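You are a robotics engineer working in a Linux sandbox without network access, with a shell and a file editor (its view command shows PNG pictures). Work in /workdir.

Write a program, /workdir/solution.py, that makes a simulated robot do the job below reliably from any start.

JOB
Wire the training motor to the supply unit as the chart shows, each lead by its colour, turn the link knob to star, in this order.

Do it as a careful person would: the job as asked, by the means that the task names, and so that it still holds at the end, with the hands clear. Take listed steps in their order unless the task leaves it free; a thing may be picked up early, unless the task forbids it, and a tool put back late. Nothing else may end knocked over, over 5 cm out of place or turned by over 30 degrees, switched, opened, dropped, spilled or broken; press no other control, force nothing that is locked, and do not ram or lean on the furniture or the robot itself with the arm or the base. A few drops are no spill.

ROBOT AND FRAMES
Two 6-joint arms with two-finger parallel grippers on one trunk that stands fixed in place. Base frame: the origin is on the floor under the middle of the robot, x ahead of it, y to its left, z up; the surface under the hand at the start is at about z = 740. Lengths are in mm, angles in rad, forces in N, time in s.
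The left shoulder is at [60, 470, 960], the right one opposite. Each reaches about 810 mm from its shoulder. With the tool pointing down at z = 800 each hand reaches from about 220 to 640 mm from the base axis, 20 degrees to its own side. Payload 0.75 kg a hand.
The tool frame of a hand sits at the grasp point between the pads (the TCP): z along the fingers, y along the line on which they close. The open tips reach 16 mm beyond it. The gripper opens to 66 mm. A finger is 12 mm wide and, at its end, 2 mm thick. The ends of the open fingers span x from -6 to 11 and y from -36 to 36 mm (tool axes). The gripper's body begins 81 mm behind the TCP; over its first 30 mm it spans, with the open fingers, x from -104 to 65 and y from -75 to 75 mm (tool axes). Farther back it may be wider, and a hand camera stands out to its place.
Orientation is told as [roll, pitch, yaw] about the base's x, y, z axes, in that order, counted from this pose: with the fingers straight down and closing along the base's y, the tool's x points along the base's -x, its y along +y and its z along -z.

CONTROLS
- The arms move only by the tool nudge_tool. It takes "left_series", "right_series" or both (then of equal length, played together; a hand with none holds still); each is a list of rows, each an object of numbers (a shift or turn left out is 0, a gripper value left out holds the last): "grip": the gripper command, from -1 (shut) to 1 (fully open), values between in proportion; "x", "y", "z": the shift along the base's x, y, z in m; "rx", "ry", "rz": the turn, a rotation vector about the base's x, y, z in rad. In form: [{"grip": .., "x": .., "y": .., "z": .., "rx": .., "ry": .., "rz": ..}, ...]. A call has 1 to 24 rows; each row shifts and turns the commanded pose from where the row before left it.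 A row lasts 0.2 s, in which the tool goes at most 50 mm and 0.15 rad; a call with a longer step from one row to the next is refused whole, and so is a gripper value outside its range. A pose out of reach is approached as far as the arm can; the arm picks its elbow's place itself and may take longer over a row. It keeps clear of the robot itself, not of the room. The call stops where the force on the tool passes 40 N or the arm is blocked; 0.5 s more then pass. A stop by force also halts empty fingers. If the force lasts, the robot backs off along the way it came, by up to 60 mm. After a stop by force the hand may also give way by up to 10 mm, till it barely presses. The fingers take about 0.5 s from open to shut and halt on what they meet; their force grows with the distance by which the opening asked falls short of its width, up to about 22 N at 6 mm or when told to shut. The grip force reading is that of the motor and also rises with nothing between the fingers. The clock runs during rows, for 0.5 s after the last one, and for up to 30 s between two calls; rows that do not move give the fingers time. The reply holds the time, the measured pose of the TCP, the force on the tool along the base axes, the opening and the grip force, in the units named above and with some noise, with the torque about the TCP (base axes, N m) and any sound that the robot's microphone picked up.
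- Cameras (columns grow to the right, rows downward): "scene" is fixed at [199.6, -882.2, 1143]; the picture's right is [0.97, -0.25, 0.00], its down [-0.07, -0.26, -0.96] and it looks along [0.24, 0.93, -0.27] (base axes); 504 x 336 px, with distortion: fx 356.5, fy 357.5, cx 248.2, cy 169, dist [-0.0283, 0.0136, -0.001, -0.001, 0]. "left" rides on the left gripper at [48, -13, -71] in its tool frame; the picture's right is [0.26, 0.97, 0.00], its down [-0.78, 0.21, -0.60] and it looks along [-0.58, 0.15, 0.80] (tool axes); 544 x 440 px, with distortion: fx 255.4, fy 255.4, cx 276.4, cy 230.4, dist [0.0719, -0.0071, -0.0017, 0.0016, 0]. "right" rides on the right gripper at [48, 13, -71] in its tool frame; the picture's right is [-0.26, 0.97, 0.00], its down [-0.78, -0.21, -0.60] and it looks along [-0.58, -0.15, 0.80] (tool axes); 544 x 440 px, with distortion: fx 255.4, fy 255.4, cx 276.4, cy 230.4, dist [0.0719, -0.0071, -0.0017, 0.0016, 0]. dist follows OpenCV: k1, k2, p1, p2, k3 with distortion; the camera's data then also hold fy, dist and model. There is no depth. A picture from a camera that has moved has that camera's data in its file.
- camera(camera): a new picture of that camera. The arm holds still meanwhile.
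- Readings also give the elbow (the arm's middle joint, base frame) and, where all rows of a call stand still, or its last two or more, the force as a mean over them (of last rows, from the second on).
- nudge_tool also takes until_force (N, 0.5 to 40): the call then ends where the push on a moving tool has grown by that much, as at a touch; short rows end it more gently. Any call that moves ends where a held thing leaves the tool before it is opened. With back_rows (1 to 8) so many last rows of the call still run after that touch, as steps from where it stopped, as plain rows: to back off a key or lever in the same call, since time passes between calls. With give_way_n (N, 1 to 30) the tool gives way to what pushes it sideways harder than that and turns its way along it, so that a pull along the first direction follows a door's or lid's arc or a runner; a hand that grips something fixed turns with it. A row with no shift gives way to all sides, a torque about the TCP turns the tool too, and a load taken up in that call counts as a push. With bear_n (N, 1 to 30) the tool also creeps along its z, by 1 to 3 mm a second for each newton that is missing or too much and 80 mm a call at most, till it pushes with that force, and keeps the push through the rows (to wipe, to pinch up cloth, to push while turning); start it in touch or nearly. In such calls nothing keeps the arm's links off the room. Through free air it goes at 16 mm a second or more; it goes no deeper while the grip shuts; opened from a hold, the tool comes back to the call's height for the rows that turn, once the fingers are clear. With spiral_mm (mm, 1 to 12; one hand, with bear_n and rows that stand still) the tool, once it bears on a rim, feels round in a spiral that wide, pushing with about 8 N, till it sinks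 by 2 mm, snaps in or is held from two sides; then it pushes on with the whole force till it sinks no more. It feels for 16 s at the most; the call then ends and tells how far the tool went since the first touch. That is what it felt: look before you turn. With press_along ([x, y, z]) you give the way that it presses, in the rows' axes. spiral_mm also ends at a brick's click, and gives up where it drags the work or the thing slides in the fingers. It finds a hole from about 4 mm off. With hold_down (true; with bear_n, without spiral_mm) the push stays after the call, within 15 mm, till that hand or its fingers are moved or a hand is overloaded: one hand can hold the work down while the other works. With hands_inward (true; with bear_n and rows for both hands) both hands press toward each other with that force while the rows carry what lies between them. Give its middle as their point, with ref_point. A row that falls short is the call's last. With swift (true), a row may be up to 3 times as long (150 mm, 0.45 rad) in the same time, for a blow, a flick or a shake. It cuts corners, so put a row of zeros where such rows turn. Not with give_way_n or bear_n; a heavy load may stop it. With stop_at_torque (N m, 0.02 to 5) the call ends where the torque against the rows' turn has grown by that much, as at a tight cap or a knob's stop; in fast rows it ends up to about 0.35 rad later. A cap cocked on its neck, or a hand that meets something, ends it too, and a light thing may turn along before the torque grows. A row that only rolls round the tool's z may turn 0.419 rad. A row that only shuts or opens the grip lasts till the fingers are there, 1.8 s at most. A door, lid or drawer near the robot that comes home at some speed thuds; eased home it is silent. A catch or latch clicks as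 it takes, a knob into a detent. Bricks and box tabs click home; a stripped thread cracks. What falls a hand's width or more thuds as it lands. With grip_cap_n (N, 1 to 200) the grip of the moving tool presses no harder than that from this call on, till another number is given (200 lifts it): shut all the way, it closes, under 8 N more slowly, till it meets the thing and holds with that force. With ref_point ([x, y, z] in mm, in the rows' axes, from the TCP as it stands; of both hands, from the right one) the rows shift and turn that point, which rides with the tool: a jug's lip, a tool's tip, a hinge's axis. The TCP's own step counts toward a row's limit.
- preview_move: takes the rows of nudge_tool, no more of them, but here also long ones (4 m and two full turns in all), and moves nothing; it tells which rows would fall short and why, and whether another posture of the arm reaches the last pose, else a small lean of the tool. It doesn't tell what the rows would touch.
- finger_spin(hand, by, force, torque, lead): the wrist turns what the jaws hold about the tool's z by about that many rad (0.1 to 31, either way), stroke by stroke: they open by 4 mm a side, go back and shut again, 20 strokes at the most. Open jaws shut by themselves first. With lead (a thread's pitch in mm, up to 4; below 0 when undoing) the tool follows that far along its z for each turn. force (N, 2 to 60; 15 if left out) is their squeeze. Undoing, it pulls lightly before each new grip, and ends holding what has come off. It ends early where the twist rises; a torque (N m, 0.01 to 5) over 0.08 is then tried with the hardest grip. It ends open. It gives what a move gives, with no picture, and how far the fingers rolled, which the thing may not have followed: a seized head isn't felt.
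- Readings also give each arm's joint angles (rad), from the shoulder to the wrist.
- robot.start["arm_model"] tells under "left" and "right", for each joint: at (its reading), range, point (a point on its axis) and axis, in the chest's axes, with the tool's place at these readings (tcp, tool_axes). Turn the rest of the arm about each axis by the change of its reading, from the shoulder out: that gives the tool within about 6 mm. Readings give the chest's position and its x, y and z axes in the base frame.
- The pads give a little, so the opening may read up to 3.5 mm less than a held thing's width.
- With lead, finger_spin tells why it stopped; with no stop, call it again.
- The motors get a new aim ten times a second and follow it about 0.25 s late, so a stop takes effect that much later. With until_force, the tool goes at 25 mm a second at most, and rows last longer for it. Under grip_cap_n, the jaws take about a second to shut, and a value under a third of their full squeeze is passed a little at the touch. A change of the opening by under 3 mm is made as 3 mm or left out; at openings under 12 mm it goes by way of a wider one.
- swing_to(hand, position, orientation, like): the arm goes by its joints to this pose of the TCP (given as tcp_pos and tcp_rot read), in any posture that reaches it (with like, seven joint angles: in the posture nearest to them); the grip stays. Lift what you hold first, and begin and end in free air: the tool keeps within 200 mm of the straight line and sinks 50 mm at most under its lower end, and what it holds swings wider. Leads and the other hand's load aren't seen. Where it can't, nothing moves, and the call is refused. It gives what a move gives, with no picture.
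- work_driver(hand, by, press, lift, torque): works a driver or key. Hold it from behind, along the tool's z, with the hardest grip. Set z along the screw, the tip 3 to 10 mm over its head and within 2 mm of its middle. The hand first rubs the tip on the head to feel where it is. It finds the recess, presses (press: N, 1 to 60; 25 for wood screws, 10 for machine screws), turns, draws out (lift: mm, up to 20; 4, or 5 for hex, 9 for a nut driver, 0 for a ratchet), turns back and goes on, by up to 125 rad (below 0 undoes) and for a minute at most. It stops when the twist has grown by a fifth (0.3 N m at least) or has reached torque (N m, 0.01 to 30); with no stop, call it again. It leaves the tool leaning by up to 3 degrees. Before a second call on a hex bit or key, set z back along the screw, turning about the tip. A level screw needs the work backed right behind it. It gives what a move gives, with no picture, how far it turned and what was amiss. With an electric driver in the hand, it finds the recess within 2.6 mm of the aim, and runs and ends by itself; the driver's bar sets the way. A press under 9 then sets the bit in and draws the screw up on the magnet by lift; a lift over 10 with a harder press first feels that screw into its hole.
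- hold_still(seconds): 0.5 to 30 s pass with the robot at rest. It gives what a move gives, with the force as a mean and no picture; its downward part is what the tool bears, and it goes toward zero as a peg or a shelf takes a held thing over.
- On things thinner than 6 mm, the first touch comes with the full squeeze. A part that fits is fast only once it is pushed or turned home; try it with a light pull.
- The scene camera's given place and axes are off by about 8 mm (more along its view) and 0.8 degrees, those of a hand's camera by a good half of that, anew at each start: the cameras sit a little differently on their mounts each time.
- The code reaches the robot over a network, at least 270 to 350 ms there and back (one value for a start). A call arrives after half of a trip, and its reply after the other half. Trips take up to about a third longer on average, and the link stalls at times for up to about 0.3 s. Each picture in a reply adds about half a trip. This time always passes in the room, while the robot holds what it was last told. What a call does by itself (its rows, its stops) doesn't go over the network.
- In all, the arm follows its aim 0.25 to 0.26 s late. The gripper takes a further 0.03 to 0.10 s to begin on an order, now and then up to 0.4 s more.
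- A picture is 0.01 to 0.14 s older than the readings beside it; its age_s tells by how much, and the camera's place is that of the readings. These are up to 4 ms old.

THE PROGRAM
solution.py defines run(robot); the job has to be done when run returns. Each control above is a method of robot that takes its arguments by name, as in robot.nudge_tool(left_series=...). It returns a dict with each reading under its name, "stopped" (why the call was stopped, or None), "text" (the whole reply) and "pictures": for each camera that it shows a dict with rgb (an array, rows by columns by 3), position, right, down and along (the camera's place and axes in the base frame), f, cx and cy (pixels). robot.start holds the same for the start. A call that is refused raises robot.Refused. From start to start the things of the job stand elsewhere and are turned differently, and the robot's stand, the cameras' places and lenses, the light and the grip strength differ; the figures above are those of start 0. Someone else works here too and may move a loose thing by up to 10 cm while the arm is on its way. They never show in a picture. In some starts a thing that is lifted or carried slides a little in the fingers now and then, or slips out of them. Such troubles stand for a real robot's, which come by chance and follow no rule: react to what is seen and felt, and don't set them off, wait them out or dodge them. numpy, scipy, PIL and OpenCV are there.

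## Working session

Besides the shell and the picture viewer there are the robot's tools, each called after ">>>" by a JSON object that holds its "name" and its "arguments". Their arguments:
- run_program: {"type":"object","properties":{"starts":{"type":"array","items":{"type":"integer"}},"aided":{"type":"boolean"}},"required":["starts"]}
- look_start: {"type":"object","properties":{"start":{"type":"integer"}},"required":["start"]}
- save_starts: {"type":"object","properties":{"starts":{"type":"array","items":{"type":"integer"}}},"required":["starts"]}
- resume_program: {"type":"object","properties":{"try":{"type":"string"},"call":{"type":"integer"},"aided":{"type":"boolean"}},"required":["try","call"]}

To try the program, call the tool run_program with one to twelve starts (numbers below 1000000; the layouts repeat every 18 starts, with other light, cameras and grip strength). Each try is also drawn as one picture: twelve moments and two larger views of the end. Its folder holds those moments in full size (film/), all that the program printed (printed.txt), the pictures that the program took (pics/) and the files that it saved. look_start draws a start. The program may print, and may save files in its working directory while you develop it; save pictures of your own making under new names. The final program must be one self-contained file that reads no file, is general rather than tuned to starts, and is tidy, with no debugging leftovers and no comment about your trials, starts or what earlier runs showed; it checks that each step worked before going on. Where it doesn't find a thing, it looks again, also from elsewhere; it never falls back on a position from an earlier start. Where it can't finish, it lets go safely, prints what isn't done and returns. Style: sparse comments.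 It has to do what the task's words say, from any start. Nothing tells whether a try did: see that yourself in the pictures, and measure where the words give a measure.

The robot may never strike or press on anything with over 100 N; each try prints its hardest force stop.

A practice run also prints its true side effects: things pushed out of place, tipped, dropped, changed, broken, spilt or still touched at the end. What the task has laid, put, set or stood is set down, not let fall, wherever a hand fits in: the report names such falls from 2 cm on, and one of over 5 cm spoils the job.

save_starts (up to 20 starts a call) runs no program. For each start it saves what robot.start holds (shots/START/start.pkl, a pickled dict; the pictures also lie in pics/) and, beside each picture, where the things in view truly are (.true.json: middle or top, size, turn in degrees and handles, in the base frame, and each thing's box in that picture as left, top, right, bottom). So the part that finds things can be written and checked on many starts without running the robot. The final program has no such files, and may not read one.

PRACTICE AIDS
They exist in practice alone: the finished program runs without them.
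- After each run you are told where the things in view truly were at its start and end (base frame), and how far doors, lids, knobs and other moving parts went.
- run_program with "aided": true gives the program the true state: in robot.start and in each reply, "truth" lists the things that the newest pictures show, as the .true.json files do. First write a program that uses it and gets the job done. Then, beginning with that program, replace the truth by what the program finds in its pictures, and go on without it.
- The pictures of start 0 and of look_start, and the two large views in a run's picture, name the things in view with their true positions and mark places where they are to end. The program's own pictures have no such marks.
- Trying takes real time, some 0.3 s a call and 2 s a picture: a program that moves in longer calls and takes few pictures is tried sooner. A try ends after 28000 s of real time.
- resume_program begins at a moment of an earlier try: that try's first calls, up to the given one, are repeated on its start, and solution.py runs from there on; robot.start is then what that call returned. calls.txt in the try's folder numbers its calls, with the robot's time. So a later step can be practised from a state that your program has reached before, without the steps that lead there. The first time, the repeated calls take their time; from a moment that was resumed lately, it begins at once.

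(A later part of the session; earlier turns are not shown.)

```bash
cd /workdir && ls && wc -l src/*.py && cat src/a_base.py src/b_calib.py
```

```text
build.py
dev.py
devhead.py
devtail.py
err0.py
exp_head.py
exp_survey.py
fit1.py
kin0.py
lib0.py
mks0.py
mont.py
pics
runs
sfm.py
sfm2.py
shots
show.py
solution.py
src
start0
t1.py
t10.py
t11.py
t12.py
t13.py
t14.py
t15.py
t16.py
t17.py
t18.py
t19.py
t2.py
t20.py
t21.py
t22.py
t23.py
t24.py
t3.py
t4.py
t5.py
t6.py
t7.py
t8.py
t9.py
v
  169 src/a_base.py
  166 src/b_calib.py
  176 src/c_arm.py
  269 src/d_see.py
  186 src/e_plug.py
  182 src/f_site.py
  237 src/g_job.py
 1385 total
"""Wire the training motor to the supply unit as the chart shows, then turn the link knob to star."""
import functools
import itertools

import cv2
import numpy as np
from scipy import ndimage, sparse
from scipy.optimize import least_squares
from scipy.sparse.linalg import spsolve
from scipy.spatial.transform import Rotation

HANDS = ("left", "right")
JOINTS = [0, 1, 3, 4, 5, 6]
UP = np.array([0.0, 0.0, 1.0])
BENCH = 740.0
TOOL_DOWN = np.diag([-1.0, 1.0, -1.0])
# A finger's cross-sections: z, least and greatest x, inner and outer y beyond half the opening.
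FINGER = [(16, -2.5, 7, 0.3, 2.3), (0, -9, 10, 2.0, 8.7), (-20, -18, 14, 4.0, 17.7), (-38, -26, 22, 5.5, 29),
          (-68, -34, 27, 5.5, 30)]


def unit(v):
    v = np.asarray(v, float)
    return v / np.linalg.norm(v, axis=-1, keepdims=True)


def turn(vector):
    return Rotation.from_rotvec(vector).as_matrix()


def turn_between(a, b):
    return Rotation.from_matrix(b @ a.T).as_rotvec()


def attitude(roll=0.0, pitch=0.0, yaw=0.0):
    return Rotation.from_euler("xyz", [roll, pitch, yaw]).as_matrix() @ TOOL_DOWN


def skew(v):
    return np.cross(np.eye(3), v[..., None, :])


def finger_corners(opening, side):
    """The corners of a finger's cross-sections, in the tool's axes."""
    return np.array([[x, side * (opening / 2 + y), z] for z, front, back, inner, outer in FINGER
                     for x in (front, back) for y in (inner, outer)])


class Chain:
    """An arm's kinematics, with the errors of its joint readings and of its camera's mount."""

    def __init__(self, start, hand):
        model = start["arm_model"][hand]
        chest = np.array(start["chest position"], float)
        self.at = np.array(model["at"])[JOINTS]
        self.limits = np.array(model["range"])[JOINTS]
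        self.points = np.array(model["point"])[JOINTS] + chest
        self.axes = unit(np.array(model["axis"])[JOINTS])
        self.tcp = np.array(model["tcp"]) + chest
        self.tool = Rotation.from_matrix(np.array(model["tool_axes"]).T).as_matrix()
        place, axes = camera_pose(start["pictures"][hand])
        self.mount = self.tool.T @ (place - self.tcp), self.tool.T @ axes
        self.error = np.zeros(12)
        self.tint = np.zeros(2)

    def links(self, q):
        R, t, points, axes = np.eye(3), np.zeros(3), [], []
        for point, axis, step in zip(self.points, self.axes, turn(self.axes * (q - self.at)[:, None])):
            points.append(R @ point + t)
            axes.append(R @ axis)
            t = t + R @ (point - step @ point)
            R = R @ step
        return R @ self.tcp + t, R @ self.tool, np.array(points), np.array(axes)

    def pose(self, q):
        return self.links(q)[:2]

    def true_pose(self, q):
        return self.pose(q + self.error[:6])

    def solve(self, p, R, q):
        """The joints near q for this pose, or None where it is out of reach."""
        q = np.array(q, float)
        for _ in range(40):
            p0, R0, points, axes = self.links(q)
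            miss = np.r_[p - p0, 200 * turn_between(R0, R)]
            if np.linalg.norm(miss) < 0.005:
                return q
            J = np.r_[np.cross(axes, p0 - points).T, 200 * axes.T]
            step = np.linalg.solve(J.T @ J + 4 * np.eye(6), J.T @ miss)
            q += step * min(1.0, 0.4 / np.abs(step).max())
        return None

    def camera(self, q):
        p, R = self.true_pose(q)
        return p + R @ (self.mount[0] + self.error[6:9]), R @ turn(self.error[9:]) @ self.mount[1]

    def camera_slopes(self, q):
        """How the camera's place and turn change with each of the twelve errors."""
        _, R, points, axes = self.links(q + self.error[:6])
        place, none = self.camera(q)[0], np.zeros((3, 3))
        return np.block([[np.cross(axes, place - points).T, R, none], [axes.T, none, R]])


def camera_pose(picture):
    axes = np.column_stack([picture[k] for k in ("right", "down", "along")])
    return np.array(picture["position"], float), Rotation.from_matrix(axes).as_matrix()


class View:
    """A hand camera's picture with the joints at which it was taken."""

    def __init__(self, picture, chain, q, opening):
        self.rgb, self.chain, self.opening = picture["rgb"], chain, opening
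        self.f = np.array([picture["f"], picture.get("fy", picture["f"])])
        self.centre = np.array([picture["cx"], picture["cy"]])
        self.dist = np.array(picture.get("dist", np.zeros(5)), float)
        place, axes = camera_pose(picture)
        R = axes @ chain.mount[1].T
        exact = chain.solve(place - R @ chain.mount[0], R, q)
        self.q = q if exact is None else exact
        self.update()

    def update(self):
        self.place, self.axes = self.chain.camera(self.q)
        self.tcp, self.tool = self.chain.true_pose(self.q)
        self.finger_distance = self.measure_fingers()

    def project(self, points):
        local = (np.asarray(points, float) - self.place) @ self.axes
        depth = np.maximum(local[..., 2], np.hypot(local[..., 0], local[..., 1]) / 2.5)
        x, y = local[..., 0] / depth, local[..., 1] / depth
        r2 = x * x + y * y
        k1, k2, p1, p2, k3 = self.dist
        s = 1 + r2 * (k1 + r2 * (k2 + r2 * k3))
        bent = np.stack([x * s + 2 * p1 * x * y + p2 * (r2 + 2 * x * x),
                         y * s + 2 * p2 * x * y + p1 * (r2 + 2 * y * y)], -1)
        return bent * self.f + self.centre

    def straighten(self, pixels):
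        K = np.array([[self.f[0], 0, self.centre[0]], [0, self.f[1], self.centre[1]], [0, 0, 1]])
        pixels = np.asarray(pixels, float).reshape(-1, 1, 2)
        return cv2.undistortPointsIter(pixels, K, self.dist, None, None, (3, 20, 1e-8))[:, 0]

    def sample(self, image, points):
        pixels = self.project(points).astype(np.float32)
        flat = pixels.reshape(-1, pixels.shape[-2], 2)
        values = cv2.remap(image, flat[..., 0], flat[..., 1], cv2.INTER_LINEAR)
        return values.reshape(pixels.shape[:-1] + image.shape[2:])

    def rays(self, straight):
        return unit(np.c_[straight, np.ones(len(straight))] @ self.axes.T)

    def shows(self, points, margin=3):
        """Which of the points are in the picture and clear of the fingers."""
        free = np.pad(~self.fingers(margin)[2:-2, 2:-2], 2).astype(np.float32)
        return self.sample(free, points) > 0.99

    def fingers(self, margin):
        """Where the fingers hide the scene."""
        return self.finger_distance <= margin

    def measure_fingers(self):
        mask = np.zeros(self.rgb.shape[:2], np.uint8)
        for side in (1, -1):
            pixels = self.project(self.tcp + finger_corners(self.opening, side) @ self.tool.T)
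            for k in range(0, len(pixels) - 4, 4):
                cv2.fillConvexPoly(mask, cv2.convexHull(np.round(pixels[k:k + 8]).astype(np.int32)), 1)
        return np.minimum(cv2.distanceTransform(1 - mask, cv2.DIST_L2, 3), 255).astype(np.uint8)


# Calibration: the joint readings and camera mounts are fitted to features seen from many poses.

ERROR_SPREAD = np.r_[np.radians([1, 1, 1, 2.5, 2.5, 2.5]), [4.0] * 3, np.radians([0.5] * 3)]
VIEW_SPREAD = np.r_[[0.15] * 3, np.radians([0.04] * 3)]


def tip_corner(opening, side):
    return np.array([7.0, side * (opening / 2 + 0.5), 16.0])


def find_fingertips(views):
    """The corners of the open fingertips, as pairs of a point on the tool and its sighting."""
    view = views[0]
    bright = np.percentile([v.rgb.max(2) for v in views], 80, axis=0).astype(np.float32)
    found = []
    for side in (1, -1):
        corner = tip_corner(view.opening, side)
        pixel, beyond = view.project(view.tcp + np.array([corner, corner + [1, -0.6 * side, 0.6]]) @ view.tool.T)
        origin = np.round(pixel).astype(int) - 45
        patch = cv2.resize(bright[origin[1]:origin[1] + 90, origin[0]:origin[0] + 90], None, fx=4, fy=4,
                           interpolation=cv2.INTER_CUBIC)
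        dark = patch < np.percentile(patch, [2, 90]).mean()
        _, labels, stats, _ = cv2.connectedComponentsWithStats(dark.astype(np.uint8))
        finger = np.argwhere(labels == 1 + np.argmax(stats[1:, cv2.CC_STAT_AREA]))[:, ::-1]
        ahead = finger @ unit(beyond - pixel)
        tip = (finger[ahead > ahead.max() - 2].mean(0) + 0.5) / 4 - 0.5 + origin
        found.append((corner, view.straighten(tip)[0]))
    return found


def find_features(view):
    grey = cv2.cvtColor(view.rgb, cv2.COLOR_RGB2GRAY)
    free = ~view.fingers(10)
    grey = cv2.convertScaleAbs(grey, alpha=max(1.0, 245 / np.percentile(grey[free], 98)))
    points, looks = cv2.SIFT_create(900, contrastThreshold=0.02).detectAndCompute(grey, free.astype(np.uint8))
    if len(points) < 10:
        return None
    spots = view.straighten(np.array([p.pt for p in points]) - 0.25)
    return spots, np.sqrt(looks / looks.sum(1, keepdims=True)), np.array([p.size for p in points])


def link_features(views, features, matches, gate):
    """Tracks, as lists of a view's number and a sighting, of the matches that the geometry allows."""
    parent = {}

    def root(a):
        while parent.setdefault(a, a) != a:
            a = parent[a]
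        return a

    for (i, j), pairs in matches.items():
        first, second = features[i][0][pairs[:, 0]], features[j][0][pairs[:, 1]]
        a, b, base = views[i].rays(first), views[j].rays(second), views[j].place - views[i].place
        normal = np.cross(a, b)
        area = np.linalg.norm(normal, axis=1) + 1e-9
        s, t = (np.sum(np.cross(base, d) * normal, 1) / area ** 2 for d in (b, a))
        size = features[i][2][pairs[:, 0]] * s / (features[j][2][pairs[:, 1]] * t + 1e-9)
        good = (np.minimum(s, t) > 40) & (s < 900) & (np.abs(normal @ base) / area < gate * s)
        good &= (size > 0.55) & (size < 1.8)
        if good.sum() < 8:
            continue
        if gate > 0.01:
            _, agree = cv2.findEssentialMat(first[good], second[good], np.eye(3), cv2.RANSAC, 0.999, 0.004)
            if agree is None or agree.sum() < 14:
                continue
            good[good] = agree[:, 0] > 0
        for p, q in pairs[good]:
            parent[root((i, p))] = root((j, q))
    tracks = {}
    for i, k in list(parent):
        tracks.setdefault(root((i, k)), []).append((i, features[i][0][k]))
    return [t for t in tracks.values() if len({i for i, _ in t}) >= max(3, 0.8 * len(t))]


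def fingertip_rows(chains, tips, width):
    """Least-squares rows that tie each camera's mount to the fingertips that it sees."""
    rows, misses = [], []
    for k, chain in enumerate(chains):
        def miss(error):
            place, axes = chain.mount[0] + error[:3], turn(error[3:]) @ chain.mount[1]
            local = np.array([(corner - place) @ axes for corner, _ in tips[k]])
            return (local[:, :2] / local[:, 2:] - [spot for _, spot in tips[k]]).ravel() / 0.002

        now = miss(chain.error[6:])
        rows.append(np.zeros((len(now), width)))
        rows[-1][:, 12 * k + 6:12 * k + 12] = np.array([miss(chain.error[6:] + d) - now for d in 1e-5 * np.eye(6)]).T / 1e-5
        misses.append(now)
    return sparse.csr_matrix(np.vstack(rows)), np.concatenate(misses)


def apply_errors(chains, views, change):
    for k, chain in enumerate(chains):
        chain.error = chain.error + change[12 * k:12 * k + 12]
    for view in views:
        view.update()


def adjust(chains, tips, views, tracks, coarse):
    """Bundle adjustment; returns how many sightings agree, per view, and the places of the features."""
    seen_in = np.array([i for t in tracks for i, _ in t])
    spots = np.array([spot for t in tracks for _, spot in t])
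    mark = np.repeat(np.arange(len(tracks)), [len(t) for t in tracks])
    owner = np.array([chains.index(v.chain) for v in views])
    rays = unit(np.einsum("nij,nj->ni", np.array([v.axes for v in views])[seen_in], np.c_[spots, np.ones(len(spots))]))
    across = np.eye(3) - rays[:, :, None] * rays[:, None]
    A, b = np.tile(1e-6 * np.eye(3), (len(tracks), 1, 1)), np.zeros((len(tracks), 3, 1))
    np.add.at(A, mark, across)
    np.add.at(b, mark, across @ np.array([v.place for v in views])[seen_in, :, None])
    marks = np.linalg.solve(A, b)[..., 0]
    shake = np.zeros((len(views), 6))
    n_arm, n_view = 12 * len(chains), 6 * len(views)
    columns = np.c_[12 * owner[seen_in, None] + np.arange(12), n_arm + 6 * seen_in[:, None] + np.arange(6),
                    n_arm + n_view + 3 * mark[:, None] + np.arange(3)]
    prior = np.r_[np.tile(ERROR_SPREAD, len(chains)), np.tile(VIEW_SPREAD, len(views)), np.full(marks.size, 100)] ** -2
    focal = views[0].f[0]
    for step in range(16 if coarse else 8):
        places = (np.array([v.place for v in views]) + shake[:, :3])[seen_in]
        axes = (turn(shake[:, 3:]) @ np.array([v.axes for v in views]))[seen_in]
        slopes = np.array([v.chain.camera_slopes(v.q) for v in views])[seen_in]
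        reach = marks[mark] - places
        local = np.einsum("nji,nj->ni", axes, reach)
        depth = np.maximum(local[:, 2:], 20)
        miss = (local[:, :2] / depth - spots) * focal
        size = np.linalg.norm(miss, axis=1)
        scale = max(0.5, 15 * 0.7 ** step) if coarse else 0.5
        weight = (local[:, 2] > 20) / np.sqrt(1 + (size / scale) ** 2) / max(0.4, scale / 2)
        J = np.zeros((len(mark), 2, 3))
        J[:, 0, 0] = J[:, 1, 1] = focal / depth[:, 0]
        J[:, :, 2] = -focal * local[:, :2] / depth ** 2
        by_mark = J @ axes.transpose(0, 2, 1) * weight[:, None, None]
        by_view = np.concatenate([-by_mark, by_mark @ skew(reach)], 2)
        J = sparse.csr_matrix((np.concatenate([by_view @ slopes, by_view, by_mark], 2).ravel(),
                               (np.repeat(np.arange(2 * len(mark)), 21), np.repeat(columns, 2, 0).ravel())),
                              shape=(2 * len(mark), len(prior)))
        tip_rows, tip_miss = fingertip_rows(chains, tips, len(prior))
        J, miss = sparse.vstack([J, tip_rows]), np.r_[(miss * weight[:, None]).ravel(), tip_miss]
        now = np.r_[np.concatenate([c.error for c in chains]), shake.ravel(), np.zeros(marks.size)]
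        change = spsolve((J.T @ J + sparse.diags(prior)).tocsc(), -J.T @ miss - prior * now)
        apply_errors(chains, views, change)
        shake += change[n_arm:n_arm + n_view].reshape(-1, 6)
        marks += change[n_arm + n_view:].reshape(-1, 3)
    return np.bincount(seen_in[size < 1], minlength=len(views)), marks[np.bincount(mark, size < 1) >= 3]


def calibrate(chains, views, known_tracks=()):
    """Fits the errors of both arms; returns how many sightings bear out each view, and the features' places."""
    tips = [find_fingertips([v for v in views if v.chain is chain]) for chain in chains]
    rows, miss = fingertip_rows(chains, tips, 12 * len(chains))
    change = spsolve((rows.T @ rows + sparse.diags(np.tile(ERROR_SPREAD, len(chains)) ** -2)).tocsc(), -rows.T @ miss)
    apply_errors(chains, views, change)
    features = [find_features(v) for v in views]
    matcher, matches = cv2.BFMatcher(), {}
    for i, j in itertools.combinations([k for k, f in enumerate(features) if f], 2):
        pairs = [(a.queryIdx, a.trainIdx) for a, b in matcher.knnMatch(features[i][1], features[j][1], k=2)
                 if a.distance < 0.8 * b.distance]
        if len(pairs) >= 8:
            matches[i, j] = np.array(pairs)
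    support, marks = np.zeros(len(views), int), np.zeros((0, 3))
    for gate in (0.15, 0.03, 0.005):
        tracks = link_features(views, features, matches, gate) + list(known_tracks)
        if len(tracks) < 20:
            break
        support, marks = adjust(chains, tips, views, tracks, gate > 0.01)
    return support, marks
```

```bash
cd /workdir && cat src/c_arm.py src/d_see.py
```

```text
# Motion: true poses are turned into joint aims that allow for each joint's friction.

PLAY = np.radians([0.25, 0.72, 0.45, 0.15, 0.12, 0.15])
SAG = np.radians([0.0, -0.5, -1.0, 0.0, 0.2, 0.0])
STIFFNESS = np.array([90.0, 170.0, 200.0, 45.0, 130.0, 30.0])
FULL_OPENING = 66.0
REACH = 588.0


def edge_points(corners):
    """Points along the edges of a solid that is given by its cross-sections, four corners each."""
    rings = np.reshape(corners, (-1, 4, 3))[:, [0, 1, 3, 2]]
    edges = [(a, b) for ring in rings for a, b in zip(ring, np.roll(ring, 1, 0))]
    edges += [(a, b) for low, high in zip(rings, rings[1:]) for a, b in zip(low, high)]
    return np.vstack([np.linspace(a, b, int(np.linalg.norm(b - a) / 7) + 2) for a, b in edges])


@functools.lru_cache
def hand_shape(opening):
    """Points on the fingers, their rail, the camera and the gripper's housing, in the tool's axes."""
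    blocks = (((-105, -78), (-38, 22), (-75, 75)), ((-95, -66), (36, 66), (-30, 30)), ((-135, -83), (-110, -38), (-40, 40)))
    parts = [finger_corners(opening, side) for side in (1, -1)]
    parts += [[(x, y, z) for z, x, y in itertools.product(*block)] for block in blocks]
    return np.vstack([edge_points(part) for part in parts])


class Trouble(Exception):
    """A step that did not work."""


class Arm:
    def __init__(self, robot, hand):
        self.robot, self.hand, self.side = robot, hand, 1 if hand == "left" else -1
        self.chain = Chain(robot.start, hand)
        self.play, self.busy, self.asked = np.zeros(6), False, None
        self.read(robot.start)

    def read(self, reply):
        joints = np.array(reply[self.hand + "_joint angles"])[JOINTS]
        p, _, points, axes = self.chain.links(joints)
        J = np.cross(axes, p - points).T
        self.q = joints + J.T @ np.linalg.solve(J @ J.T + 4e4 * np.eye(3), reply[self.hand + "_tcp_pos"] - p)
        self.force = np.array(reply[self.hand + "_contact_force"], float)
        self.opening = reply[self.hand + "_gripper_width"]
        self.reply = reply

    @property
    def pose(self):
        return self.chain.true_pose(self.q)

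    def stretch(self, p, R):
        """The distance from the shoulder to the wrist at this pose."""
        chain = self.chain
        return np.linalg.norm(p - R[:, 2] * np.linalg.norm(chain.tcp - chain.points[4]) - chain.points[1])

    def pulled_in(self, p, R):
        """The place moved toward the shoulder as far as it takes to reach it."""
        for _ in range(40):
            if self.stretch(p, R) > REACH + 2:
                p = p + 2 * unit((self.chain.points[1] - p) * [1, 1, 0])
        return p

    def joints_for(self, p, R, near):
        q = self.chain.solve(p, R, near + self.chain.error[:6]) if self.stretch(p, R) < REACH + 12 else None
        if q is None or (q < self.chain.limits[:, 0] + 0.05).any() or (q > self.chain.limits[:, 1] - 0.05).any():
            raise Trouble(f"the {self.hand} arm cannot reach {np.round(p)}")
        return q - self.chain.error[:6]

    def posture(self, p, R):
        """The joints for a pose anywhere in reach, with the elbow up."""
        offset = p - self.chain.points[1]
        near = np.array([-self.side * np.arctan2(offset[1], offset[0]), 0.3, 1.2, 0, 1.5, 0])
        near[5] = np.angle(np.exp(1j * turn_between(self.chain.pose(near)[1], R) @ self.chain.links(near)[3][5]))
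        return self.joints_for(p, R, near)

    def reaches(self, p, R):
        try:
            return self.stretch(p, R) <= REACH and self.posture(p, R) is not None
        except Trouble:
            return False

    def nudge(self, rows, **options):
        self.read(self.robot.nudge_tool(**{self.hand + "_series": rows}, **options))
        return self.reply["stopped"]

    def rows_for(self, aims):
        poses = [self.chain.pose(aim) for aim in aims]
        rows = []
        for (p0, R0), (p1, R1) in zip(poses, poses[1:]):
            shift, twist = p1 - p0, turn_between(R0, R1)
            n = int(max(np.linalg.norm(shift) / 48, np.linalg.norm(twist) / 0.145)) + 1
            rows += [dict(zip(("x", "y", "z", "rx", "ry", "rz"), map(float, np.r_[shift / 1000, twist] / n)))] * n
        return rows

    def follow(self, path, **options):
        """Runs through a list of joint positions; returns why it stopped, or None."""
        last, play = self.q, self.play
        aims = [last + SAG + play]
        for q in path:
            play = np.clip(play + 15 * (q - last), -PLAY, PLAY)
            aims.append(q + SAG + play)
            last = q
        rows, before = self.rows_for(aims), self.q
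        for k in range(0, len(rows), 24):
            stopped = self.nudge(rows[k:k + 24], **options)
            if stopped:
                self.play = np.zeros(6)
                return stopped
        slipped = (np.abs(self.q - before) > 0.003) & (np.abs(play) == PLAY)
        self.play = np.where(slipped, play, np.clip(play + last - self.q, -PLAY, PLAY))
        return None

    def line(self, poses, step=35.0, start=None, slow=True):
        """Joint positions along straight lines through the poses, slowing toward the end."""
        path, q = [], self.q if start is None else start
        p0, R0 = self.chain.true_pose(q)
        for k, (p1, R1) in enumerate(poses):
            twist = turn_between(R0, R1)
            n = int(max(np.linalg.norm(p1 - p0) / step, np.linalg.norm(twist) / 0.13)) + 1
            shares = np.arange(1, n + 1) / n
            if slow and k == len(poses) - 1:
                shares = np.r_[shares[:-1], 1 - np.array([0.45, 0.15, 0]) / n]
            for s in shares:
                q = self.joints_for(p0 + s * (p1 - p0), turn(s * twist) @ R0, q)
                path.append(q)
            p0, R0 = p1, R1
        return path

    def sweep(self, start, goal):
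        """Joint positions that take the tool straight between two postures and turn it as the joints allow."""
        (p0, R0), (p1, R1) = self.chain.true_pose(start), self.chain.true_pose(goal)
        n = int(max(np.linalg.norm(p1 - p0) / 44, np.abs(goal - start).max() / 0.13, np.linalg.norm(turn_between(R0, R1)) / 0.13)) + 1
        path = []
        for share in np.arange(1, n + 1) / n:
            q = start + share * (goal - start)
            p, R = p0 + share * (p1 - p0), self.chain.true_pose(q)[1]
            path.append(self.joints_for(p, R, q) if self.stretch(p, R) < REACH + 10 else q)
        return path

    def press(self, point, way, forces):
        """Pushes a point on the tool along a line with each force in turn; yields how far it has gone."""
        (p0, R), q0 = self.pose, self.q
        aim = q0 + SAG + self.play
        try:
            for force in forces:
                q = self.joints_for(p0 + ((self.pose[0] - p0) @ way + 0.7 * np.sign(force)) * way, R, self.q)
                p, _, points, axes = self.chain.links(q + self.chain.error[:6])
                torque = np.cross(axes, p + R @ point - points) @ way * force / 1000
                new = q + SAG + self.play + torque / STIFFNESS
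                stopped = self.nudge(self.rows_for(np.linspace(aim, new, 4)))
                aim = self.q + SAG if stopped else new
                yield (self.pose[0] - p0) @ way
                if stopped:
                    break
        finally:
            self.nudge(self.rows_for(np.linspace(aim, self.q + SAG, 4)))
            self.play = np.zeros(6)

    def move(self, p, R, via=(), step=35.0, within=None, **options):
        stopped = self.follow(self.line([*via, (np.asarray(p, float), R)], step), **options)
        for _ in range(4 if within else 0):
            if stopped or np.linalg.norm(self.pose[0] - p) < within:
                break
            stopped = self.follow(self.line([(np.asarray(p, float), R)]), **options)
        return stopped

    def grip(self, opening, **options):
        if opening != self.asked:
            self.nudge([{"grip": float(np.clip(2 * opening / FULL_OPENING - 1, -1, 1))}], **options)
            self.asked = opening

    def look(self):
        picture = self.robot.camera(camera=self.hand)["pictures"][self.hand]
        return View(picture, self.chain, self.q, self.opening)


# Colours: judged against the bench mat, since each camera has its own cast and exposure.

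COLOURS = ("brown", "black", "grey", "blue", "green")


def ramp(value, low, high):
    return np.clip((value - low) / (high - low), 0, 1)


def mat_tint(views):
    """The mat's red and blue over its green, as this camera sees them."""
    spots = np.array([[x, y, BENCH] for x in range(290, 470, 10) for y in range(-330, 330, 10)], float)
    seen = np.concatenate([v.sample(v.rgb, spots)[v.shows(spots)] for v in views]) + 2.0
    seen = np.log(seen[seen.max(1) <= max(240, np.percentile(seen.max(1), 10))])
    return np.median(seen[:, ::2] - seen[:, 1:2], axis=0)


def colour_maps(view):
    """For each colour, how well each pixel has it, from 0 to 1."""
    rgb = cv2.GaussianBlur(view.rgb.astype(np.float32), (0, 0), 0.7)
    log = np.log(rgb + 6)
    red, blue = (log[..., 2 * k] - log[..., 1] - np.float32(view.chain.tint[k]) for k in (0, 1))
    burnt = ramp(rgb.max(2), 238, 252)
    mat = ((np.abs(red) < 0.07) & (np.abs(blue) < 0.08) & (rgb[..., 1] > 70)) | (burnt > 0.5)
    usual = np.median(log[..., 1][mat]) if mat.sum() > 2000 else np.log(200.0)
    near = [cv2.GaussianBlur(a.astype(np.float32), (0, 0), 18) for a in (log[..., 1] * mat, mat)]
    light = log[..., 1] - (near[0] + 0.05 * np.float32(usual)) / (near[1] + 0.05)
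    maps = {"blue": ramp(blue - red, 0.42, 0.75) * ramp(blue, 0.2, 0.4),
            "green": ramp(-red, 0.17, 0.4) * ramp(blue, 0.25, 0.1),
            "brown": ramp(red, 0.06, 0.17) * ramp(-light, 0.1, 0.3),
            "red": ramp(red, 0.3, 0.5)}
    plain = 1 - np.max([maps[c] for c in ("blue", "green", "brown")], axis=0)
    neutral = ramp(blue - red, 0.05, 0.21)
    maps["black"] = plain * ramp(-light + 0.25 * neutral, 0.72, 0.95)
    maps["grey"] = plain * neutral * (1 - maps["black"]) * (1 - burnt) * (1 - cv2.dilate(maps["blue"], np.ones((5, 5))))
    maps["mat"] = 1 - np.max([maps[c] for c in COLOURS], axis=0)
    return maps


# The two units: each has a row of five sockets with coloured rings on its front.

RING_RADIUS, SOCKET_PITCH, SOCKET_HEIGHT = 10.0, 40.0, 48.0
UNIT_SIZE = np.array([87.0, 216.0, 80.0])
RINGS = {"supply": (None, None, None, "blue", "green"), "motor": ("green", "red", "red", "red", "blue")}


class Solid:
    """A box that the hands must keep clear of."""

    def __init__(self, centre, axes, size):
        self.centre, self.axes, self.half = centre, axes, np.asarray(size) / 2

    def distance(self, points):
        out = np.abs((points - self.centre) @ self.axes) - self.half
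        return np.linalg.norm(np.maximum(out, 0), axis=-1) + np.minimum(out.max(-1), 0)

    def hides(self, view, points):
        eye = (view.place - self.centre) @ self.axes
        ray = (points - view.place) @ self.axes + 1e-9
        a, b = (-self.half - eye) / ray, (self.half - eye) / ray
        enter, leave = np.minimum(a, b).max(-1), np.maximum(a, b).min(-1)
        return (enter < leave) & (enter < 1) & (leave > 0)


class Unit:
    def __init__(self, name, middle, yaw):
        self.name, self.middle, self.yaw = name, np.array(middle, float), yaw

    @property
    def axes(self):
        """Inward, to the left, up."""
        return turn(self.yaw * UP)

    @property
    def sockets(self):
        return self.middle - SOCKET_PITCH * np.arange(-2, 3)[:, None] * self.axes[:, 1]

    def solid(self, margin=0.0):
        offset = [UNIT_SIZE[0] / 2, 0, UNIT_SIZE[2] / 2 - SOCKET_HEIGHT]
        return Solid(self.middle + self.axes @ offset, self.axes, UNIT_SIZE + 2 * margin)


def nearest_point(places, rays):
    across = np.eye(3) - rays[:, :, None] * rays[:, None]
    return np.linalg.solve(across.sum(0) + 1e-9 * np.eye(3), np.einsum("nij,nj->i", across, places))


def ring_blobs(view):
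    """Coloured ellipses, each with the ray to it and the distance at which it has a ring's size."""
    maps, hidden, found = colour_maps(view), view.fingers(2), []
    for colour in ("green", "blue", "red"):
        mask = ((maps[colour] > 0.5) & ~hidden).astype(np.uint8)
        for outline in cv2.findContours(mask, cv2.RETR_EXTERNAL, cv2.CHAIN_APPROX_NONE)[0]:
            if not 16 < len(outline) < 250:
                continue
            filled = cv2.drawContours(np.zeros_like(mask), [outline], 0, 1, cv2.FILLED)
            rays = view.rays(view.straighten(cv2.findNonZero(filled)))
            flat, spread, _ = np.linalg.svd((rays - rays.mean(0)) / np.sqrt(len(rays)), full_matrices=False)
            within = np.linalg.norm(flat[:, :2], axis=1) * np.sqrt(len(rays)) < 2.05
            if within.mean() > 0.97 and spread[1] > 0.3 * spread[0]:
                found.append((colour, view.place, unit(rays.mean(0)), RING_RADIUS / (2 * spread[0])))
    return found


def find_units(views):
    """The units whose rings the views agree on."""
    blobs = [b for v in views for b in ring_blobs(v)]
    if len(blobs) < 8:
        return {}
    colours, places, rays, ranges = (np.array(a) for a in zip(*blobs))

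    def agree(point, colour, within):
        reach = point - places
        ahead = np.sum(reach * rays, 1)
        off = np.linalg.norm(reach - ahead[:, None] * rays, axis=1)
        return (colours == colour) & (off < within) & (np.abs(ahead / ranges - 1) < 0.25)

    rings = {"green": [], "blue": [], "red": []}
    for i, j in itertools.combinations(range(len(blobs)), 2):
        if colours[i] == colours[j] and rays[i] @ rays[j] < 0.98:
            point = nearest_point(places[[i, j]], rays[[i, j]])
            backers = agree(point, colours[i], 3.0)
            if backers[i] and backers[j] and abs(point[2] - BENCH - SOCKET_HEIGHT) < 30:
                point = nearest_point(places[backers], rays[backers])
                if all(np.linalg.norm(point - other) > 2 for other in rings[colours[i]]):
                    rings[colours[i]].append(point)
    units = {}
    for name, row in RINGS.items():
        best = 4
        for (i, first), (j, second) in itertools.combinations([r for r in enumerate(row) if r[1]], 2):
            for a, b in itertools.product(rings[first], rings[second]):
                step = (a - b) / (j - i)
                if abs(np.linalg.norm(step) - SOCKET_PITCH) > 3 or step[1] < 25 or abs(step[2]) > 3:
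                    continue
                trial = Unit(name, a + (i - 2) * step, np.arctan2(-step[0], step[1]))
                votes = sum(agree(s, c, 3.0).sum() for s, c in zip(trial.sockets, row) if c)
                if votes > best:
                    units[name], best = trial, votes
    return units


def sight_ring(view, socket, axes, within=3.5, hidden=None):
    """Where a ring's rim is centred on the plane of its face, or None where it is not plain to see."""
    toward = socket - view.place
    pixel = np.linalg.norm(toward) / view.f[0]
    if unit(toward) @ axes[:, 0] < 0.3 or pixel > 1.5:
        return None
    angles, radii = np.arange(48) * np.pi / 24, np.arange(-4, 4.01, 0.25)
    spokes = np.c_[np.cos(angles), np.sin(angles)]
    image = np.sqrt(cv2.GaussianBlur(view.rgb.astype(np.float32), (0, 0), 0.6))
    shift = np.zeros(2)
    for reach in (within, 1.5):
        points = socket + (shift + spokes[:, None] * (RING_RADIUS + radii)[:, None]) @ axes[:, 1:].T
        shown = view.shows(points) & (True if hidden is None else ~hidden(points))
        slope = np.gradient(ndimage.gaussian_filter1d(view.sample(image, points), 1.5, axis=1), axis=1)
        strength = np.maximum(slope.sum(2), 0) * ndimage.binary_erosion(shown, np.ones((1, 7)))
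        grid = np.arange(-reach, reach + 0.01, 0.25)
        moves = np.array(list(itertools.product(grid, grid)))
        index = np.clip(np.round((moves @ spokes.T + 4) * 4).astype(int), 0, len(radii) - 1)
        move = moves[np.sqrt(strength[np.arange(48), index]).sum(1).argmax()]
        window = np.abs(radii - (spokes @ move)[:, None]) < 1.3
        weight = (strength * window) ** 3
        edge = (weight @ radii) / (weight.sum(1) + 1e-12)
        peak = (strength * window).max(1)
        use = (peak > max(0.12, 0.3 * np.percentile(peak, 85))) & (shown | ~window).all(1)
        for _ in range(2):
            if use.sum() < 16 or np.linalg.eigvalsh(spokes[use].T @ spokes[use])[0] < 4:
                return None
            move = np.linalg.lstsq(spokes[use], edge[use], rcond=None)[0]
            use &= np.abs(edge - spokes @ move) < 0.5
        shift = shift + move
    return socket + axes[:, 1:] @ shift if use.sum() >= 16 else None


def ring_tracks(units, views):
    """For each socket of each unit, its sightings."""
    tracks = {}
    for box in units.values():
        for k, socket in enumerate(box.sockets):
            seen = [(i, sight_ring(v, socket, box.axes)) for i, v in enumerate(views)]
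            tracks[box.name, k] = [(i, views[i].straighten(views[i].project(p))[0]) for i, p in seen if p is not None]
    return tracks


def fit_unit(box, views, tracks):
    """Sets the unit where its rings were sighted; returns how many sightings agree."""
    sightings = [(k, views[i], spot) for k in range(5) for i, spot in tracks[box.name, k]]
    if len(sightings) < 6:
        return 0

    def miss(x):
        sockets = Unit(box.name, x[:3], x[3] / 100).sockets
        local = np.array([(sockets[k] - v.place) @ v.axes for k, v, _ in sightings])
        return (local[:, :2] - local[:, 2:] * [spot for _, _, spot in sightings]).ravel()

    fit = least_squares(miss, np.r_[box.middle, 100 * box.yaw], loss="cauchy", f_scale=0.5)
    box.middle, box.yaw = fit.x[:3], fit.x[3] / 100
    return int((np.linalg.norm(fit.fun.reshape(-1, 2), axis=1) < 1).sum())


# The chart stands behind the supply unit. Its rows of dots run in the order of the sockets.

def chart_plane(supply, marks):
    """A point on the chart, and its axes to the right and upward."""
    local = (marks - supply.middle) @ supply.axes
    local = local[(local[:, 0] > UNIT_SIZE[0] + 10) & (local[:, 0] < 400) & (np.abs(local[:, 1] - 30) < 160) & (local[:, 2] > 35)]
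    if len(local) < 12:
        return None
    terms, chance = np.c_[np.ones(len(local)), local[:, 1:]], np.random.default_rng(0)
    picks = [chance.choice(len(local), 3, replace=False) for _ in range(200)]
    fits = [np.abs(terms @ np.linalg.lstsq(terms[k], local[k, 0], rcond=None)[0] - local[:, 0]) < 2 for k in picks]
    agree = max(fits, key=np.sum)
    depth, skewed, lean = np.linalg.lstsq(terms[agree], local[agree, 0], rcond=None)[0]
    right = supply.axes @ unit([-skewed, -1, 0])
    upward = supply.axes @ [lean, 0, 1]
    return supply.middle + supply.axes @ [depth + 90 * lean, 0, 90], right, unit(upward - right * (upward @ right))


def chart_picture(plane, units, views):
    """The chart seen square on, a pixel to a millimetre, with its paper made white."""
    centre, right, upward = plane
    points = centre + np.arange(-360, 260)[None, :, None] * right - np.arange(-170, 150)[:, None, None] * upward
    total, count = np.zeros(points.shape), np.zeros(points.shape[:2])
    for view in views:
        toward = centre - view.place
        shown = view.shows(points, 6) & ~np.any([u.solid(4).hides(view, points) for u in units.values()], axis=0)
        if shown.mean() < 0.1 or unit(toward) @ np.cross(upward, right) < 0.5 or np.linalg.norm(toward) > 520:
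            continue
        picture = view.sample(view.rgb, points).astype(np.float32) + 1
        paper = np.dstack([ndimage.maximum_filter(ndimage.uniform_filter(c * shown, 5), 45) for c in picture.transpose(2, 0, 1)])
        weight = shown * ramp(-paper.min(2), -262, -245)
        total += weight[..., None] * picture / np.maximum(paper, 1)
        count += weight
    return ((total + 1e-3) / (count[..., None] + 1e-3)).astype(np.float32)


def ink_colour(ink):
    red, green, blue = np.log(ink + 0.02)
    if blue - red > 0.35 and blue > green + 0.15:
        return "blue"
    if green - red > 0.25:
        return "green"
    if red - blue > 0.3:
        return "brown"
    return "black" if green < -0.75 else "grey"


def read_chart(picture):
    """For each colour, the numbers of its sockets on the supply and the motor; None where it isn't legible."""
    ink = 1 - picture.min(2)
    solid = cv2.morphologyEx(ink, cv2.MORPH_OPEN, cv2.getStructuringElement(cv2.MORPH_ELLIPSE, (11, 11)))
    spots = cv2.GaussianBlur(solid, (0, 0), 4) - cv2.GaussianBlur(solid, (0, 0), 10)
    dots = np.argwhere((spots == ndimage.maximum_filter(spots, 25)) & (spots > 0.04))
    columns, smooth = [], cv2.GaussianBlur(picture, (0, 0), 2)
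    for top, bottom in itertools.combinations(dots, 2):
        height, slant = bottom - top
        if 70 < height < 220 and abs(slant) < 0.06 * height:
            apart = np.linalg.norm(np.linspace(top, bottom, 5)[:, None] - dots, axis=2)
            column = dots[apart.argmin(1)]
            colours = [ink_colour(smooth[r, c]) for r, c in column]
            if apart.min(1).max() < 3.5 and set(colours) == set(COLOURS):
                columns.append((top[1], colours))
    if len(columns) != 2:
        return None
    (_, supply), (_, motor) = sorted(columns)
    return {colour: {"supply": supply.index(colour), "motor": motor.index(colour)} for colour in COLOURS}
```

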